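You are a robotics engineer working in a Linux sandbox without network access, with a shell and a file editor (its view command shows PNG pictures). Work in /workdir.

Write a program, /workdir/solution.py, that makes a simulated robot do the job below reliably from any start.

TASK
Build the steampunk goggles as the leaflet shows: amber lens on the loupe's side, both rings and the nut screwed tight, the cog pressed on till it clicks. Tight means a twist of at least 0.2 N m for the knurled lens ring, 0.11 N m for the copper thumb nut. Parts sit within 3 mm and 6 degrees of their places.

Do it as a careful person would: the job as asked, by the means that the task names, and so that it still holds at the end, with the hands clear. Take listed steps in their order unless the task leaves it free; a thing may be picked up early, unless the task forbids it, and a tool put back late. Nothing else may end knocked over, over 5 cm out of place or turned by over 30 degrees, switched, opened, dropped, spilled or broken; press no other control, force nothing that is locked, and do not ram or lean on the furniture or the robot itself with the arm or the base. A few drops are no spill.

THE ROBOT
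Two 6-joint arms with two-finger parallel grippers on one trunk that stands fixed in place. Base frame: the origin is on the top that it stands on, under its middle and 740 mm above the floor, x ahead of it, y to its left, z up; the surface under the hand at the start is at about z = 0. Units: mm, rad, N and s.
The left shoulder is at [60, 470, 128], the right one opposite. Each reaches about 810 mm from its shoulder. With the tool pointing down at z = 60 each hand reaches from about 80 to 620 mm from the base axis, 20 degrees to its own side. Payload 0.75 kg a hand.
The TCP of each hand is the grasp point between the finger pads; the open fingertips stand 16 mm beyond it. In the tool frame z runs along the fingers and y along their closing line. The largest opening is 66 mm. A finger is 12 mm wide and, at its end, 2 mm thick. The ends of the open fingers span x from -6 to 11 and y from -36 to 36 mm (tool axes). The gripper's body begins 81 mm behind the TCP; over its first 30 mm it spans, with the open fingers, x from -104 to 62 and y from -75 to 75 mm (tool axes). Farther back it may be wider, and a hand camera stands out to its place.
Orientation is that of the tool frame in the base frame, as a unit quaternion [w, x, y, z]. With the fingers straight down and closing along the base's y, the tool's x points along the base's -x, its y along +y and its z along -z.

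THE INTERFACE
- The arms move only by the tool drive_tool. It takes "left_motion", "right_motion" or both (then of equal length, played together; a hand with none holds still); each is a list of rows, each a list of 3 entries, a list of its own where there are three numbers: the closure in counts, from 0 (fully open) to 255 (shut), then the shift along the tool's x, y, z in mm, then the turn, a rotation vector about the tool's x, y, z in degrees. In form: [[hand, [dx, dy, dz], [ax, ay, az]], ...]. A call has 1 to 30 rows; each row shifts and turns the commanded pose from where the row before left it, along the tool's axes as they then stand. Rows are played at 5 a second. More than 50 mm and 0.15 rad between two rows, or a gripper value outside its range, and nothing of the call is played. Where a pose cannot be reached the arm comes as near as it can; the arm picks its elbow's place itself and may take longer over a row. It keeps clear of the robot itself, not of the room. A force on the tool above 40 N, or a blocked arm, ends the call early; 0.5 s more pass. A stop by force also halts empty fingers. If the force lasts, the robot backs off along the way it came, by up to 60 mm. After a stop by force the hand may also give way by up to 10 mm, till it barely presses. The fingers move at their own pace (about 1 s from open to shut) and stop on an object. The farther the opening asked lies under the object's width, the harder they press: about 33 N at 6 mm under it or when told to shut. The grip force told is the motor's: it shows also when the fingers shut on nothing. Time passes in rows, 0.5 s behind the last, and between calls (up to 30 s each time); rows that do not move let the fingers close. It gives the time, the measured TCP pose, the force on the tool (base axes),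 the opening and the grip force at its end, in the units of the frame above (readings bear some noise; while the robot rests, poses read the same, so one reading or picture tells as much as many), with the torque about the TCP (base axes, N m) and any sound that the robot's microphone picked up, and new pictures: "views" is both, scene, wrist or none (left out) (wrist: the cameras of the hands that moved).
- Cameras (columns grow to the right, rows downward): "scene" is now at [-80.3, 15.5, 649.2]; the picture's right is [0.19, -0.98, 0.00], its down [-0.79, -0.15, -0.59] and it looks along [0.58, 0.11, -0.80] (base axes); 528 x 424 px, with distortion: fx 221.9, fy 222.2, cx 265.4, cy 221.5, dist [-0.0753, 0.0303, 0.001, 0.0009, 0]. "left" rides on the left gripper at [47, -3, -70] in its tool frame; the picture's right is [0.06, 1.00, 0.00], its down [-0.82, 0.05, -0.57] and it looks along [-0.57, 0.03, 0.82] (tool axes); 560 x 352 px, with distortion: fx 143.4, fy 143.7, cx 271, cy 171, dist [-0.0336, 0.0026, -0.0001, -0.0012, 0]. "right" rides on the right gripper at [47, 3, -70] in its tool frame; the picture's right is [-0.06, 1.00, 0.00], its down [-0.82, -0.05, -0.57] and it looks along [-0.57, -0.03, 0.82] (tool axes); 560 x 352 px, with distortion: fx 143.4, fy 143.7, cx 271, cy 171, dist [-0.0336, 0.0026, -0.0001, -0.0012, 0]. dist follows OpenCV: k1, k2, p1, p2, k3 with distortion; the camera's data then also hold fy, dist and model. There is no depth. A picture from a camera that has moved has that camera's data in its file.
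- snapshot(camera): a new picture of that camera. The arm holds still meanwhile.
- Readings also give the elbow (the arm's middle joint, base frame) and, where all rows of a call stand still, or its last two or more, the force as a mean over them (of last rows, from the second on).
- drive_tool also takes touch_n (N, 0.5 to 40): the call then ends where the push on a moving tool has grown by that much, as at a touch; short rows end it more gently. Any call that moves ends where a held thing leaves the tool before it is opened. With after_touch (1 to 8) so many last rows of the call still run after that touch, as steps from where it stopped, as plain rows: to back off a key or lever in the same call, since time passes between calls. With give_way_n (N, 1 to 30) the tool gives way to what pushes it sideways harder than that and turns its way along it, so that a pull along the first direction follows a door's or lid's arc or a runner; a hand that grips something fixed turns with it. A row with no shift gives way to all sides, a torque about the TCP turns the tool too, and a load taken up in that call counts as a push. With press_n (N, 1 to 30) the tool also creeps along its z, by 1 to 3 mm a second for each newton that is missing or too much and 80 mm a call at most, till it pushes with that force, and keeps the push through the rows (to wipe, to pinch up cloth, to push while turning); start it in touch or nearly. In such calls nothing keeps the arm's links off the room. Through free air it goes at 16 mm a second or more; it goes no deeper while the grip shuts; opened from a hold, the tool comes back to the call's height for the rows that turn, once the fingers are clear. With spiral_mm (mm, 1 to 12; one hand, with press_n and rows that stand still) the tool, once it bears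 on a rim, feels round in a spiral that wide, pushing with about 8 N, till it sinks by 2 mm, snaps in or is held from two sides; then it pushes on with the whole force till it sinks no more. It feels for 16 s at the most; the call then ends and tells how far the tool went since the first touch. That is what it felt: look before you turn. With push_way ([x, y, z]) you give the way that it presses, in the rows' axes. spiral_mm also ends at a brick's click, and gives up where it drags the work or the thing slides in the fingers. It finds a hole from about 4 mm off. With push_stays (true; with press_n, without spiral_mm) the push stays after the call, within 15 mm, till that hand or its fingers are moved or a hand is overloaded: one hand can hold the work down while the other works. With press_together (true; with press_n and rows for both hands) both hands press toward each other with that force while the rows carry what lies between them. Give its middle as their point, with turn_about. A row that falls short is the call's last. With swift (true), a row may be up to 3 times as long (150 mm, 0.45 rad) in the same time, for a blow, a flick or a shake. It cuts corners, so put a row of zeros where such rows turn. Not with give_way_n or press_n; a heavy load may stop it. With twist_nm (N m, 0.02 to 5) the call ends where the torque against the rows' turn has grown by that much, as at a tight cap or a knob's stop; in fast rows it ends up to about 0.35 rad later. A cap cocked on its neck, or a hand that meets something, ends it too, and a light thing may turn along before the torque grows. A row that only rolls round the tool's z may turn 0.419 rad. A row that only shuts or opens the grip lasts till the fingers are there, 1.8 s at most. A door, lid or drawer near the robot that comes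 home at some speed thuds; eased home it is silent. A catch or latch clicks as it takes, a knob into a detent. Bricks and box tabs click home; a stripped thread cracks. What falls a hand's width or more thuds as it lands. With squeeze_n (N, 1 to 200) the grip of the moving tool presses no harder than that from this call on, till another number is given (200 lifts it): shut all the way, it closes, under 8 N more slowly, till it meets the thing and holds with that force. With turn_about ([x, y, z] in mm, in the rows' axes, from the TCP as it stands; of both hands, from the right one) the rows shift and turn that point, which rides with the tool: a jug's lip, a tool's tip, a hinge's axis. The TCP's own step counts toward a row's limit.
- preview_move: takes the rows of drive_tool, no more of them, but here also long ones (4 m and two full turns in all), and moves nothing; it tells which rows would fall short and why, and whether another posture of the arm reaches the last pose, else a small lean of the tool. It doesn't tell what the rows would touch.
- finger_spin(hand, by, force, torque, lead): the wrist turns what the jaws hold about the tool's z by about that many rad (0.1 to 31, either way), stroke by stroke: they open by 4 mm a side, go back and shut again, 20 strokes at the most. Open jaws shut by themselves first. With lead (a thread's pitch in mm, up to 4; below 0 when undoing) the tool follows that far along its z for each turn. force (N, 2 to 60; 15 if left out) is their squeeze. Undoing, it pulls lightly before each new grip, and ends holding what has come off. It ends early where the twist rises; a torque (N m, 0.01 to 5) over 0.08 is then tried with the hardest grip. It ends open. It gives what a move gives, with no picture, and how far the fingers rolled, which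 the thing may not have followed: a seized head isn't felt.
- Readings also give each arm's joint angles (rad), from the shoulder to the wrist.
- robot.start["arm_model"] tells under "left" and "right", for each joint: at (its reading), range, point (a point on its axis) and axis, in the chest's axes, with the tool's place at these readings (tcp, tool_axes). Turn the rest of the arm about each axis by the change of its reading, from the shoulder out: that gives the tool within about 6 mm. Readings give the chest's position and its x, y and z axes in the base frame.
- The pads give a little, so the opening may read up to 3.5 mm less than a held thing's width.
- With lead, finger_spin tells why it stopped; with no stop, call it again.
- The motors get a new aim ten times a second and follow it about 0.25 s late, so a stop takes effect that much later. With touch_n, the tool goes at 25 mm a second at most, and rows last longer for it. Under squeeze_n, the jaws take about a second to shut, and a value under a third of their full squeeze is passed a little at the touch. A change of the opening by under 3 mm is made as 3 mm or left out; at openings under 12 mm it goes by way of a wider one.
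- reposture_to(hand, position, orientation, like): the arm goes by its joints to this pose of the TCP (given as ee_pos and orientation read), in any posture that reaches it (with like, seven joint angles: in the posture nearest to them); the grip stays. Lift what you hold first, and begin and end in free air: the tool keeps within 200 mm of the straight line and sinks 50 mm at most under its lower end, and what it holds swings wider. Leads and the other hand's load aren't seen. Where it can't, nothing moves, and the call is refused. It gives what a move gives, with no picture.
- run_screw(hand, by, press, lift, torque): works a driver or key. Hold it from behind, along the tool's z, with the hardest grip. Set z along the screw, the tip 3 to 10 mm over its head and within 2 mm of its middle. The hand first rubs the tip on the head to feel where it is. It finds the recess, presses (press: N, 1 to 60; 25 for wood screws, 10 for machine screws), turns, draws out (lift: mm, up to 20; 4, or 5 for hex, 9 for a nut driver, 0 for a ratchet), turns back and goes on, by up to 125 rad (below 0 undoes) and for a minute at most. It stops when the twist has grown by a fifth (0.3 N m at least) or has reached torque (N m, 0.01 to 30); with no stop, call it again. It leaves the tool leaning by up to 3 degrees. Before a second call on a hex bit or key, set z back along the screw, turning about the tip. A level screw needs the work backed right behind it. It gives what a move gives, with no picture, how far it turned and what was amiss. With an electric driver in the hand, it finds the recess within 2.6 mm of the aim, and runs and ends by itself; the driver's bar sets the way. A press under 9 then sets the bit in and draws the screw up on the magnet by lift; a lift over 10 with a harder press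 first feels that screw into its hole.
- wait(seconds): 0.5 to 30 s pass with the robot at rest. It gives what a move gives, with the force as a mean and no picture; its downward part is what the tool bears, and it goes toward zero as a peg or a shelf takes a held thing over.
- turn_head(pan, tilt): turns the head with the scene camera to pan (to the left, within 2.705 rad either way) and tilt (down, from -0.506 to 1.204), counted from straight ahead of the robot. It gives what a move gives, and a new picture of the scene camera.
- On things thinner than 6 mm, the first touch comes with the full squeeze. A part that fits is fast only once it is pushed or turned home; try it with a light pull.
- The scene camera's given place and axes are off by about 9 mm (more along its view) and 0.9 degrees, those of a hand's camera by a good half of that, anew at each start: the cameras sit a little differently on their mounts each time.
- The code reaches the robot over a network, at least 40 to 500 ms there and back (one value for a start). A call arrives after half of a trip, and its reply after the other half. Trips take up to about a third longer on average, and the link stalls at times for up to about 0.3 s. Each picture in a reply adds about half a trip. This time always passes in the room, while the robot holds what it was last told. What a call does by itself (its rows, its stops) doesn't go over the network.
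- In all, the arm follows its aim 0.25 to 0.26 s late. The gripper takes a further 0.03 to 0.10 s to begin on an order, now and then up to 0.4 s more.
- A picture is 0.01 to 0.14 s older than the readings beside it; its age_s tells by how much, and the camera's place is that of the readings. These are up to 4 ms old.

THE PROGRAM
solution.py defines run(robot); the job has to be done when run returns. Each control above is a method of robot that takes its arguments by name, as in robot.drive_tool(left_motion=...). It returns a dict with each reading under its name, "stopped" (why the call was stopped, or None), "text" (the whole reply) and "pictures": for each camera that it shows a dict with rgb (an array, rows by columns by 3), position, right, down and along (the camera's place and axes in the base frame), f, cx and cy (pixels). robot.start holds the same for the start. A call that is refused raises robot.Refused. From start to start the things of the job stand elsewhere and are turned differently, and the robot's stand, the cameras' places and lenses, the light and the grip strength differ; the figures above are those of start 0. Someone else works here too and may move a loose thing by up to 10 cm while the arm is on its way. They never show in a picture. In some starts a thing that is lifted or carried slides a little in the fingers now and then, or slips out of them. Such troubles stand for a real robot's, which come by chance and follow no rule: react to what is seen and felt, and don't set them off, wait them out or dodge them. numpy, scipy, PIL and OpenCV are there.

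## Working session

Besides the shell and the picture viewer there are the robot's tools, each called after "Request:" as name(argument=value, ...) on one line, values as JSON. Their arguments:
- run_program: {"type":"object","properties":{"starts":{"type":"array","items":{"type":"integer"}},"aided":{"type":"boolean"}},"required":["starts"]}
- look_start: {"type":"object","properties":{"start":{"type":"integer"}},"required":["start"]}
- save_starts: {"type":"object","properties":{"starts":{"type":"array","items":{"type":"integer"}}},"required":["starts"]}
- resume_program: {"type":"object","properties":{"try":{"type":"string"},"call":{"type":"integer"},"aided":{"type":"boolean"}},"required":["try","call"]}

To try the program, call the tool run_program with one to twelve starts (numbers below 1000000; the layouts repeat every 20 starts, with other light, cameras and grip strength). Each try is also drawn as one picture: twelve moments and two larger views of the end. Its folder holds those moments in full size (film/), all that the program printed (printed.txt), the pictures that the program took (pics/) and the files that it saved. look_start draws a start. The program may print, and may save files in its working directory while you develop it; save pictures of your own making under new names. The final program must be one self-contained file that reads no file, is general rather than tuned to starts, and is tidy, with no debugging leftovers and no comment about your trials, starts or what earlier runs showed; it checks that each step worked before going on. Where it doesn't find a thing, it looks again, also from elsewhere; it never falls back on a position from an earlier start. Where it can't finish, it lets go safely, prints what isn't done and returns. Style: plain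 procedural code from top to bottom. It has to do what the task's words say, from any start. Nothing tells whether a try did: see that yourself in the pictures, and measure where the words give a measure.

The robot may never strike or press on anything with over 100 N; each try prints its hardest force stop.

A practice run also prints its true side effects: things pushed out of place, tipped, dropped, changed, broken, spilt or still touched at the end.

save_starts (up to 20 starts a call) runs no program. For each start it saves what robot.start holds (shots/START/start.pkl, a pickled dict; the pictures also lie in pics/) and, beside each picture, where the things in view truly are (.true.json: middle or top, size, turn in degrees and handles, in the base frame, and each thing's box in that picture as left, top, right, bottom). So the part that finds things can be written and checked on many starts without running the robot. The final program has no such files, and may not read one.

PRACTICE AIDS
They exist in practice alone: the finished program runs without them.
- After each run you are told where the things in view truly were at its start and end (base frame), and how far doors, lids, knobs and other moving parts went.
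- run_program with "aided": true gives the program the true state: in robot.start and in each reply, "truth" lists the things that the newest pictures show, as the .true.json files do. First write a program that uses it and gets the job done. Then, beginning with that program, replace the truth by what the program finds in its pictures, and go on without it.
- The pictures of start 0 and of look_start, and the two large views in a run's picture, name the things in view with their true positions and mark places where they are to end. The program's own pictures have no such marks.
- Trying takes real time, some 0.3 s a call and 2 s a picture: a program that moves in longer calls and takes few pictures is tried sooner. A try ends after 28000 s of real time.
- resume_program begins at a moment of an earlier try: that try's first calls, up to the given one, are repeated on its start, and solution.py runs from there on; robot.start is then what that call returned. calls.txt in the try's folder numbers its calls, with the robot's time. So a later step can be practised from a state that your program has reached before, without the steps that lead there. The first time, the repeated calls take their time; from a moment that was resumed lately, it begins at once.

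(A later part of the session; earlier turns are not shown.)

Request:
run_program(starts=[300,301,302,303,304,305,306,307,308,309], aided=false)

```text
start 300: the program ran to its end; ended at 1146 s after 822 calls; force stops 0; side effects: none; picture: runs/037_start300/film.png
truly, at the start (base frame, mm): goggle frame middle [297.0, 70.0, 38.0], turned -27.0 degrees; green goggle lens middle [289.0, -105.0, 15.0], turned -85.0 degrees; amber goggle lens middle [156.0, 218.0, 12.0], turned 171.0 degrees; black loupe spacer middle [397.0, -66.0, 7.0], turned -89.0 degrees; swing loupe middle [140.0, -99.0, 4.0], turned 28.0 degrees; knurled lens ring middle [226.0, 231.0, 16.0], turned 85.0 degrees; knurled lens ring middle [200.0, 338.0, 13.0], turned 43.0 degrees; copper thumb nut middle [299.0, -230.0, 16.0], turned 90.0 degrees; silver brow cog middle [236.0, -129.0, 16.0], turned -41.0 degrees; goggles project board middle [271.0, 14.0, 11.0], turned -87.0 degrees; goggles leaflet middle [556.0, 67.0, 133.0], turned -87.0 degrees
truly, at the end (base frame, mm): goggle frame middle [226.0, 55.0, 38.0], turned -100.0 degrees; green goggle lens middle [232.0, 94.0, 41.0], turned -75.0 degrees; amber goggle lens middle [219.0, 16.0, 41.0], turned 142.0 degrees; black loupe spacer middle [233.0, -30.0, 37.0], turned -8.0 degrees; swing loupe middle [225.0, -4.0, 54.0], turned 108.0 degrees; knurled lens ring middle [219.0, 15.0, 41.0], turned -123.0 degrees; knurled lens ring middle [233.0, 94.0, 41.0], turned 105.0 degrees; copper thumb nut middle [234.0, -30.0, 65.0], turned 52.0 degrees; silver brow cog middle [241.0, 52.0, 47.0], turned -10.0 degrees; art brush middle [575.0, 699.0, 126.0], turned -162.0 degrees; art brush middle [582.0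, 690.0, 125.0], turned -176.0 degrees; ball of twine middle [595.0, -655.0, 35.0], turned 90.0 degrees; tall glass middle [597.0, 703.0, 75.0], turned 90.0 degrees
The goggles are built.

start 301: the program did not end by itself; ended at 6647 s after 4014 calls; force stops 0; side effects: gg frame is still touched; gg nut is still touched; picture: runs/037_start301/film.png
truly, at the start (base frame, mm): goggle frame middle [343.0, -124.0, 37.0], turned -170.0 degrees; green goggle lens middle [401.0, 174.0, 5.0], turned 49.0 degrees; amber goggle lens middle [244.0, 152.0, 14.0], turned -105.0 degrees; black loupe spacer middle [330.0, 67.0, 23.0], turned -156.0 degrees; swing loupe middle [234.0, -276.0, 13.0], turned -168.0 degrees; knurled lens ring middle [373.0, 276.0, 13.0], turned 66.0 degrees; knurled lens ring middle [154.0, 265.0, 13.0], turned 165.0 degrees; copper thumb nut middle [267.0, -350.0, 11.0], turned -7.0 degrees; silver brow cog middle [202.0, -34.0, 16.0], turned 118.0 degrees; goggles project board middle [270.0, -25.0, 11.0], turned -90.0 degrees; goggles leaflet middle [580.0, -25.0, 133.0], turned -90.0 degrees
truly, at the end (base frame, mm): goggle frame middle [282.0, 21.0, 38.0], turned -71.0 degrees; green goggle lens middle [269.0, 59.0, 41.0], turned -14.0 degrees; amber goggle lens middle [295.0, -16.0, 41.0], turned -109.0 degrees; black loupe spacer middle [329.0, -49.0, 37.0], turned -34.0 degrees; swing loupe middle [307.0, -66.0, 54.0], turned -142.0 degrees; knurled lens ring middle [295.0, -17.0, 41.0], turned 172.0 degrees; knurled lens ring middle [269.0, 59.0, 41.0], turned -56.0 degrees; copper thumb nut middle [330.0, -49.0, 65.0], turned -6.0 degrees; silver brow cog middle [214.0, -20.0, 16.0], turned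 117.0 degrees; goggles project board middle [282.0, -11.0, 11.0], turned -90.0 degrees; goggles leaflet middle [580.0, -25.0, 133.0], turned -90.0 degrees
Trouble: the right hand was held up: stopped in row 4 (right hand): the held thing left the tool; the commanded pose is now the measured one.
Trouble: the fingers missed the nut.
Trouble: the fingers missed the nut.
Trouble: the nut does not get tight.
Trouble: the nut does not get tight.
Trouble: the nut does not get tight.
Trouble: the nut does not get tight.
Trouble: the nut does not get tight.
Trouble: the nut does not get tight.

start 302: the program ran to its end; ended at 1085 s after 766 calls; force stops 0; side effects: none; picture: runs/037_start302/film.png
truly, at the start (base frame, mm): goggle frame middle [220.0, 25.0, 38.0], turned -90.0 degrees; green goggle lens middle [371.0, -33.0, 5.0], turned -80.0 degrees; amber goggle lens middle [154.0, 209.0, 14.0], turned -122.0 degrees; black loupe spacer middle [283.0, -33.0, 22.0], turned -137.0 degrees; swing loupe middle [181.0, -205.0, 13.0], turned -88.0 degrees; knurled lens ring middle [308.0, 256.0, 16.0], turned 18.0 degrees; knurled lens ring middle [170.0, 290.0, 16.0], turned -90.0 degrees; copper thumb nut middle [338.0, -208.0, 7.0], turned 179.0 degrees; silver brow cog middle [128.0, -192.0, 16.0], turned 21.0 degrees; goggles leaflet middle [524.0, 38.0, 133.0], turned -88.0 degrees; goggles project board middle [220.0, 25.0, 11.0], turned -90.0 degrees
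truly, at the end (base frame, mm): goggle frame middle [219.0, 25.0, 38.0], turned -92.0 degrees; green goggle lens middle [221.0, 65.0, 41.0], turned -59.0 degrees; amber goggle lens middle [218.0, -15.0, 41.0], turned -123.0 degrees; black loupe spacer middle [238.0, -58.0, 37.0], turned -97.0 degrees; swing loupe middle [226.0, -33.0, 54.0], turned 115.0 degrees; knurled lens ring middle [218.0, -15.0, 41.0], turned 163.0 degrees; knurled lens ring middle [221.0, 65.0, 41.0], turned 53.0 degrees; copper thumb nut middle [238.0, -58.0, 65.0], turned 167.0 degrees; silver brow cog middle [234.0, 25.0, 47.0], turned -61.0 degrees; ball of twine middle [545.0, -655.0, 35.0], turned 90.0 degrees; tall glass middle [546.0, 704.0, 75.0], turned 90.0 degrees
Trouble: the cog is not where it was.
The goggles are built.

start 303: the program ran to its end; ended at 1612 s after 938 calls; force stops 0; side effects: none; picture: runs/037_start303/film.png
truly, at the start (base frame, mm): goggle frame middle [357.0, 77.0, 37.0], turned -102.0 degrees; green goggle lens middle [381.0, 264.0, 10.0], turned 62.0 degrees; amber goggle lens middle [196.0, 267.0, 14.0], turned 102.0 degrees; black loupe spacer middle [278.0, -152.0, 22.0], turned -118.0 degrees; swing loupe middle [186.0, -33.0, 13.0], turned 0.0 degrees; knurled lens ring middle [354.0, 398.0, 13.0], turned 32.0 degrees; knurled lens ring middle [226.0, 38.0, 17.0], turned 39.0 degrees; copper thumb nut middle [281.0, -234.0, 16.0], turned -177.0 degrees; silver brow cog middle [245.0, -230.0, 16.0], turned -3.0 degrees; goggles project board middle [269.0, 75.0, 11.0], turned -91.0 degrees; goggles leaflet middle [557.0, 41.0, 133.0], turned -88.0 degrees
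truly, at the end (base frame, mm): goggle frame middle [279.0, 43.0, 38.0], turned -91.0 degrees; green goggle lens middle [280.0, 83.0, 41.0], turned -35.0 degrees; amber goggle lens middle [279.0, 3.0, 41.0], turned 71.0 degrees; black loupe spacer middle [300.0, -39.0, 37.0], turned -86.0 degrees; swing loupe middle [287.0, -14.0, 54.0], turned 116.0 degrees; knurled lens ring middle [280.0, 83.0, 41.0], turned 133.0 degrees; knurled lens ring middle [278.0, 3.0, 41.0], turned 135.0 degrees; copper thumb nut middle [299.0, -39.0, 65.0], turned 143.0 degrees; silver brow cog middle [294.0, 43.0, 47.0], turned 17.0 degrees; ball of twine middle [595.0, -605.0, 35.0], turned 90.0 degrees; art brush middle [582.0, 740.0, 125.0], turned -176.0 degrees; art brush middle [575.0, 749.0, 126.0], turned -162.0 degrees; goggles project board middle [271.0, 79.0, 11.0], turned -91.0 degrees
Trouble: the amber lens is not where it was.
The goggles are built.

start 304: the program ran to its end; ended at 1377 s after 822 calls; force stops 0; side effects: none; picture: runs/037_start304/film.png
truly, at the start (base frame, mm): goggle frame middle [315.0, -21.0, 38.0], turned -99.0 degrees; green goggle lens middle [423.0, 58.0, 5.0], turned -90.0 degrees; amber goggle lens middle [220.0, 67.0, 14.0], turned 139.0 degrees; black loupe spacer middle [387.0, -291.0, 13.0], turned 162.0 degrees; swing loupe middle [146.0, -208.0, 9.0], turned -10.0 degrees; knurled lens ring middle [361.0, 157.0, 16.0], turned -169.0 degrees; knurled lens ring middle [210.0, 231.0, 16.0], turned -176.0 degrees; copper thumb nut middle [340.0, -372.0, 16.0], turned 46.0 degrees; silver brow cog middle [226.0, -198.0, 17.0], turned 81.0 degrees; goggles leaflet middle [572.0, -108.0, 133.0],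 turned -92.0 degrees; goggles project board middle [270.0, -75.0, 11.0], turned -90.0 degrees
truly, at the end (base frame, mm): goggle frame middle [271.0, 27.0, 38.0], turned -108.0 degrees; green goggle lens middle [283.0, 65.0, 41.0], turned -93.0 degrees; amber goggle lens middle [258.0, -10.0, 41.0], turned 101.0 degrees; black loupe spacer middle [266.0, -57.0, 37.0], turned -148.0 degrees; swing loupe middle [261.0, -30.0, 54.0], turned 100.0 degrees; knurled lens ring middle [284.0, 65.0, 41.0], turned 4.0 degrees; knurled lens ring middle [259.0, -10.0, 41.0], turned -12.0 degrees; copper thumb nut middle [266.0, -57.0, 65.0], turned 8.0 degrees; silver brow cog middle [285.0, 23.0, 47.0], turned 119.0 degrees; art brush middle [575.0, 599.0, 126.0], turned -162.0 degrees; art brush middle [582.0, 590.0, 125.0], turned -176.0 degrees; tall glass middle [597.0, 603.0, 75.0], turned 90.0 degrees; goggles project board middle [271.0, -74.0, 11.0], turned -90.0 degrees
Trouble: the cog is not where it was.
The goggles are built.

start 305: the program ran to its end; ended at 1338 s after 795 calls; force stops 0; side effects: none; picture: runs/037_start305/film.png
truly, at the start (base frame, mm): goggle frame middle [220.0, 25.0, 38.0], turned -90.0 degrees; green goggle lens middle [294.0, 89.0, 14.0], turned 162.0 degrees; amber goggle lens middle [205.0, 252.0, 14.0], turned -141.0 degrees; black loupe spacer middle [375.0, -5.0, 13.0], turned 142.0 degrees; swing loupe middle [183.0, -276.0, 13.0], turned 150.0 degrees; knurled lens ring middle [312.0, 283.0, 16.0], turned 40.0 degrees; knurled lens ring middle [104.0, 302.0, 13.0], turned 156.0 degrees; copper thumb nut middle [275.0, -265.0, 16.0], turned 145.0 degrees; silver brow cog middle [144.0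, 77.0, 16.0], turned 120.0 degrees; goggles project board middle [220.0, 25.0, 11.0], turned -90.0 degrees; goggles leaflet middle [514.0, 97.0, 133.0], turned -92.0 degrees
truly, at the end (base frame, mm): goggle frame middle [218.0, 27.0, 38.0], turned -92.0 degrees; green goggle lens middle [219.0, 67.0, 41.0], turned 139.0 degrees; amber goggle lens middle [216.0, -13.0, 41.0], turned -165.0 degrees; black loupe spacer middle [236.0, -57.0, 37.0], turned 60.0 degrees; swing loupe middle [224.0, -31.0, 54.0], turned 116.0 degrees; knurled lens ring middle [216.0, -13.0, 41.0], turned -177.0 degrees; knurled lens ring middle [220.0, 67.0, 41.0], turned -27.0 degrees; copper thumb nut middle [237.0, -56.0, 65.0], turned 111.0 degrees; silver brow cog middle [233.0, 26.0, 47.0], turned 68.0 degrees; ball of twine middle [545.0, -655.0, 35.0], turned 90.0 degrees; tall glass middle [547.0, 703.0, 75.0], turned 90.0 degrees; goggles leaflet middle [514.0, 97.0, 133.0], turned -92.0 degrees
Trouble: the cog is not where it was.
The goggles are built.

start 306: the program ran to its end; ended at 1095 s after 738 calls; force stops 0; side effects: none; picture: runs/037_start306/film.png
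truly, at the start (base frame, mm): goggle frame middle [299.0, -80.0, 38.0], turned -140.0 degrees; green goggle lens middle [295.0, 193.0, 14.0], turned 167.0 degrees; amber goggle lens middle [209.0, 93.0, 14.0], turned 104.0 degrees; black loupe spacer middle [313.0, -218.0, 22.0], turned -22.0 degrees; swing loupe middle [219.0, -289.0, 13.0], turned -72.0 degrees; knurled lens ring middle [306.0, 288.0, 16.0], turned -169.0 degrees; knurled lens ring middle [194.0, 284.0, 15.0], turned -45.0 degrees; copper thumb nut middle [306.0, -288.0, 16.0], turned -49.0 degrees; silver brow cog middle [150.0, -146.0, 7.0], turned 13.0 degrees; goggles project board middle [270.0, -25.0, 11.0], turned -90.0 degrees; goggles leaflet middle [559.0, 25.0, 133.0], turned -93.0 degrees
truly, at the end (base frame, mm): goggle frame middle [250.0, 26.0, 38.0], turned -100.0 degrees; green goggle lens middle [256.0, 66.0, 41.0], turned 140.0 degrees; amber goggle lens middle [243.0, -13.0, 41.0], turned 72.0 degrees; black loupe spacer middle [258.0, -58.0, 37.0], turned 30.0 degrees; swing loupe middle [249.0, -32.0, 54.0], turned 109.0 degrees; knurled lens ring middle [243.0, -13.0, 41.0], turned -96.0 degrees; knurled lens ring middle [257.0, 66.0, 41.0], turned 123.0 degrees; copper thumb nut middle [258.0, -58.0, 65.0], turned -81.0 degrees; silver brow cog middle [265.0, 24.0, 47.0], turned 97.0 degrees; art brush middle [575.0, 649.0, 126.0], turned -162.0 degrees; art brush middle [582.0, 640.0, 125.0], turned -176.0 degrees; tall glass middle [597.0, 653.0, 75.0], turned 90.0 degrees
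The goggles are built.

start 307: the program ran to its end; ended at 1258 s after 757 calls; force stops 0; side effects: none; picture: runs/037_start307/film.png
truly, at the start (base frame, mm): goggle frame middle [358.0, -35.0, 37.0], turned 97.0 degrees; green goggle lens middle [290.0, 196.0, 14.0], turned -18.0 degrees; amber goggle lens middle [150.0, 144.0, 9.0], turned 136.0 degrees; black loupe spacer middle [384.0, 118.0, 13.0], turned -1.0 degrees; swing loupe middle [188.0, -258.0, 13.0], turned 139.0 degrees; knurled lens ring middle [276.0, 288.0, 16.0], turned -107.0 degrees; knurled lens ring middle [160.0, 277.0, 13.0], turned 124.0 degrees; copper thumb nut middle [390.0, -257.0, 7.0], turned -114.0 degrees; silver brow cog middle [200.0, -47.0, 16.0], turned -52.0 degrees; goggles project board middle [270.0, -25.0, 11.0], turned -90.0 degrees; goggles leaflet middle [568.0, 10.0, 133.0], turned -90.0 degrees
truly, at the end (base frame, mm): goggle frame middle [247.0, 10.0, 38.0], turned -80.0 degrees; green goggle lens middle [240.0, 49.0, 41.0], turned -21.0 degrees; amber goggle lens middle [254.0, -30.0, 41.0], turned 169.0 degrees; black loupe spacer middle [283.0, -67.0, 37.0], turned -22.0 degrees; swing loupe middle [267.0, -45.0, 54.0], turned 126.0 degrees; knurled lens ring middle [254.0, -30.0, 41.0], turned 23.0 degrees; knurled lens ring middle [239.0, 49.0, 41.0], turned -46.0 degrees; copper thumb nut middle [283.0, -67.0, 65.0], turned -135.0 degrees; silver brow cog middle [261.0, 12.0, 47.0], turned 14.0 degrees; art brush middle [575.0, 649.0, 126.0], turned -162.0 degrees; art brush middle [582.0, 640.0, 125.0], turned -176.0 degrees; tall glass middle [596.0, 654.0, 75.0], turned 90.0 degrees; ball of twine middle [595.0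, -705.0, 35.0], turned 90.0 degrees
The goggles are built.

start 308: the program ran to its end; ended at 1331 s after 842 calls; force stops 0; side effects: none; picture: runs/037_start308/film.png
truly, at the start (base frame, mm): goggle frame middle [270.0, -25.0, 37.0], turned 35.0 degrees; green goggle lens middle [317.0, -178.0, 14.0], turned -31.0 degrees; amber goggle lens middle [170.0, 105.0, 14.0], turned -90.0 degrees; black loupe spacer middle [347.0, -271.0, 13.0], turned -110.0 degrees; swing loupe middle [115.0, -198.0, 10.0], turned -85.0 degrees; knurled lens ring middle [317.0, 158.0, 16.0], turned 106.0 degrees; knurled lens ring middle [126.0, 248.0, 12.0], turned -47.0 degrees; copper thumb nut middle [260.0, -372.0, 16.0], turned -17.0 degrees; silver brow cog middle [199.0, -243.0, 16.0], turned 74.0 degrees; goggles leaflet middle [521.0, -130.0, 133.0], turned -90.0 degrees; goggles project board middle [220.0, -75.0, 11.0], turned -90.0 degrees
truly, at the end (base frame, mm): goggle frame middle [232.0, 26.0, 38.0], turned -93.0 degrees; green goggle lens middle [234.0, 66.0, 41.0], turned 6.0 degrees; amber goggle lens middle [230.0, -13.0, 41.0], turned -75.0 degrees; black loupe spacer middle [250.0, -57.0, 37.0], turned -54.0 degrees; swing loupe middle [238.0, -32.0, 54.0], turned 113.0 degrees; knurled lens ring middle [234.0, 66.0, 41.0], turned -87.0 degrees; knurled lens ring middle [230.0, -14.0, 41.0], turned 109.0 degrees; copper thumb nut middle [249.0, -57.0, 65.0], turned -53.0 degrees; silver brow cog middle [247.0, 25.0, 47.0], turned 52.0 degrees; art brush middle [525.0, 599.0, 126.0], turned -162.0 degrees; art brush middle [532.0, 590.0, 125.0], turned -176.0 degrees; tall glass middle [546.0, 604.0, 75.0], turned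 90.0 degrees; goggles leaflet middle [521.0, -130.0, 133.0], turned -90.0 degrees; goggles project board middle [221.0, -75.0, 11.0], turned -90.0 degrees
The goggles are built.

start 309: the program ran to its end; ended at 1164 s after 817 calls; force stops 0; side effects: none; picture: runs/037_start309/film.png
truly, at the start (base frame, mm): goggle frame middle [192.0, -67.0, 38.0], turned -147.0 degrees; green goggle lens middle [200.0, 124.0, 14.0], turned 6.0 degrees; amber goggle lens middle [120.0, 155.0, 14.0], turned -90.0 degrees; black loupe spacer middle [279.0, -205.0, 13.0], turned -169.0 degrees; swing loupe middle [159.0, -241.0, 13.0], turned 154.0 degrees; knurled lens ring middle [206.0, 278.0, 16.0], turned 103.0 degrees; knurled lens ring middle [81.0, 232.0, 16.0], turned -40.0 degrees; copper thumb nut middle [308.0, -312.0, 7.0], turned -98.0 degrees; silver brow cog middle [115.0, -183.0, 16.0], turned -23.0 degrees; goggles leaflet middle [457.0, -78.0, 133.0], turned -85.0 degrees; goggles project board middle [170.0, -25.0, 11.0], turned -90.0 degrees
truly, at the end (base frame, mm): goggle frame middle [216.0, 22.0, 38.0], turned -114.0 degrees; green goggle lens middle [232.0, 59.0, 41.0], turned -2.0 degrees; amber goggle lens middle [200.0, -13.0, 41.0], turned -128.0 degrees; black loupe spacer middle [203.0, -61.0, 37.0], turned -135.0 degrees; swing loupe middle [200.0, -34.0, 54.0], turned 93.0 degrees; knurled lens ring middle [200.0, -14.0, 41.0], turned -98.0 degrees; knurled lens ring middle [233.0, 59.0, 41.0], turned 117.0 degrees; copper thumb nut middle [202.0, -61.0, 65.0], turned -150.0 degrees; silver brow cog middle [230.0, 16.0, 47.0], turned 52.0 degrees; tall glass middle [497.0, 653.0, 75.0], turned 90.0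 degrees; ball of twine middle [495.0, -705.0, 35.0], turned 90.0 degrees; goggles leaflet middle [457.0, -78.0, 133.0], turned -85.0 degrees
The goggles are built.
```

```bash
cd /workdir && cat runs/037_start301/printed.txt | head -20 && wc -l runs/037_start301/calls.txt && sed -n '1,3p' runs/037_start301/calls.txt | cut -c1-200 && grep -n "stopped\|left the tool" runs/037_start301/calls.txt | cut -c1-220 | head; ls runs/037_start301 runs/037_start301/film; ls runs/037_start301/pics | wc -l
```

```text
Trouble: the right hand was held up: stopped in row 4 (right hand): the held thing left the tool; the commanded pose is now the measured one.
Trouble: the fingers missed the nut.
Trouble: the fingers missed the nut.
Trouble: the nut does not get tight.
Trouble: the nut does not get tight.
Trouble: the nut does not get tight.
Trouble: the nut does not get tight.
Trouble: the nut does not get tight.
Trouble: the nut does not get tight.
4014 runs/037_start301/calls.txt
1 2.8 s drive_tool
2 3.8 s reposture_to
3 6.2 s drive_tool
runs/037_start301:
calls.txt
film
film.png
pics
printed.txt
solution.py

runs/037_start301/film:
00_0s.png
01_103s.png
02_390s.png
03_739s.png
04_1264s.png
05_1920s.png
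06_2615s.png
07_3071s.png
08_3998s.png
09_4908s.png
10_6128s.png
11_6647s.png
828
```

View /workdir/runs/037_start301/film.png

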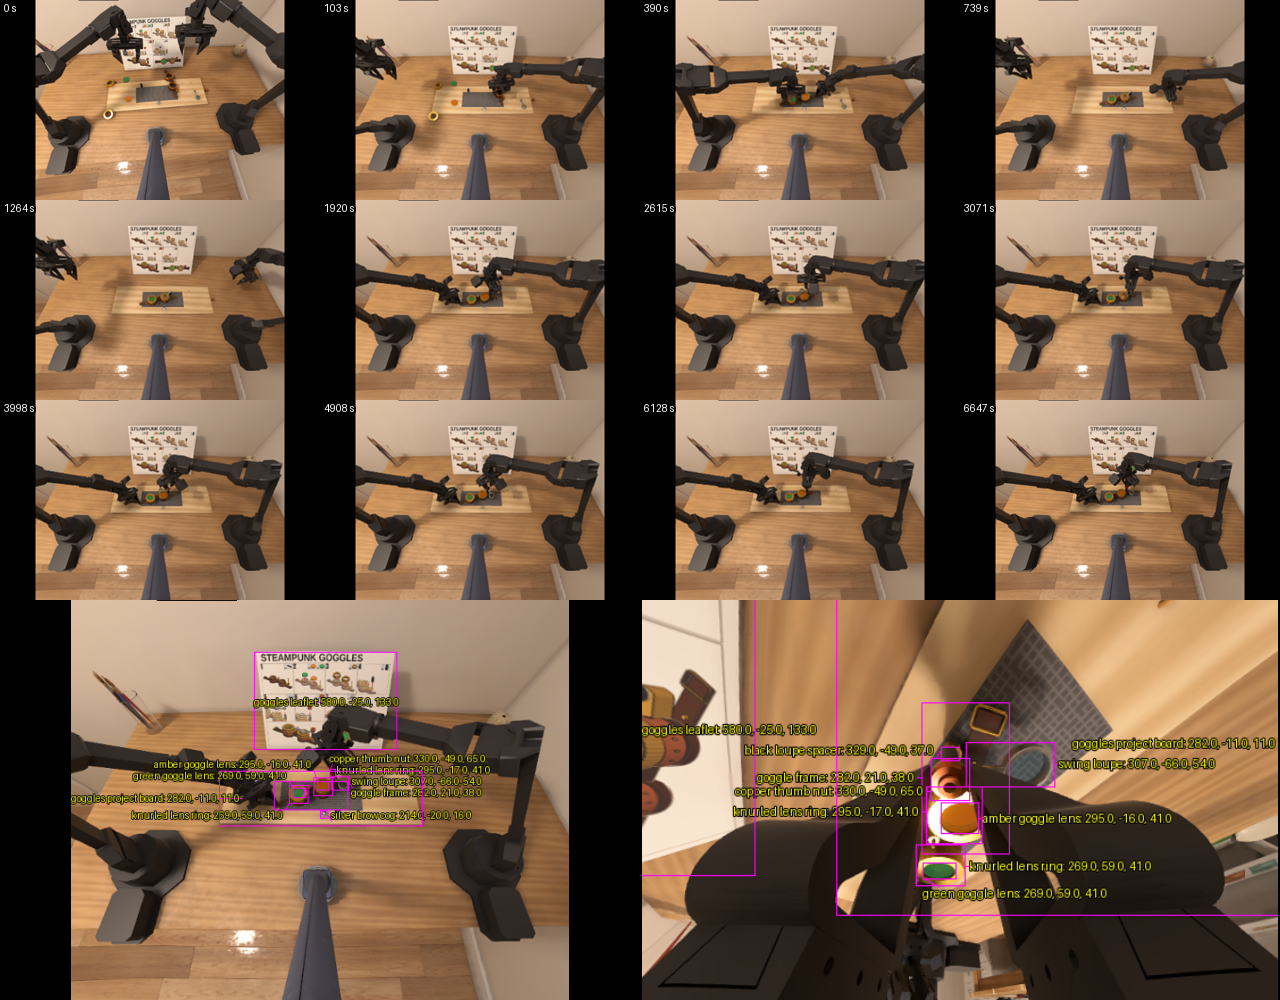

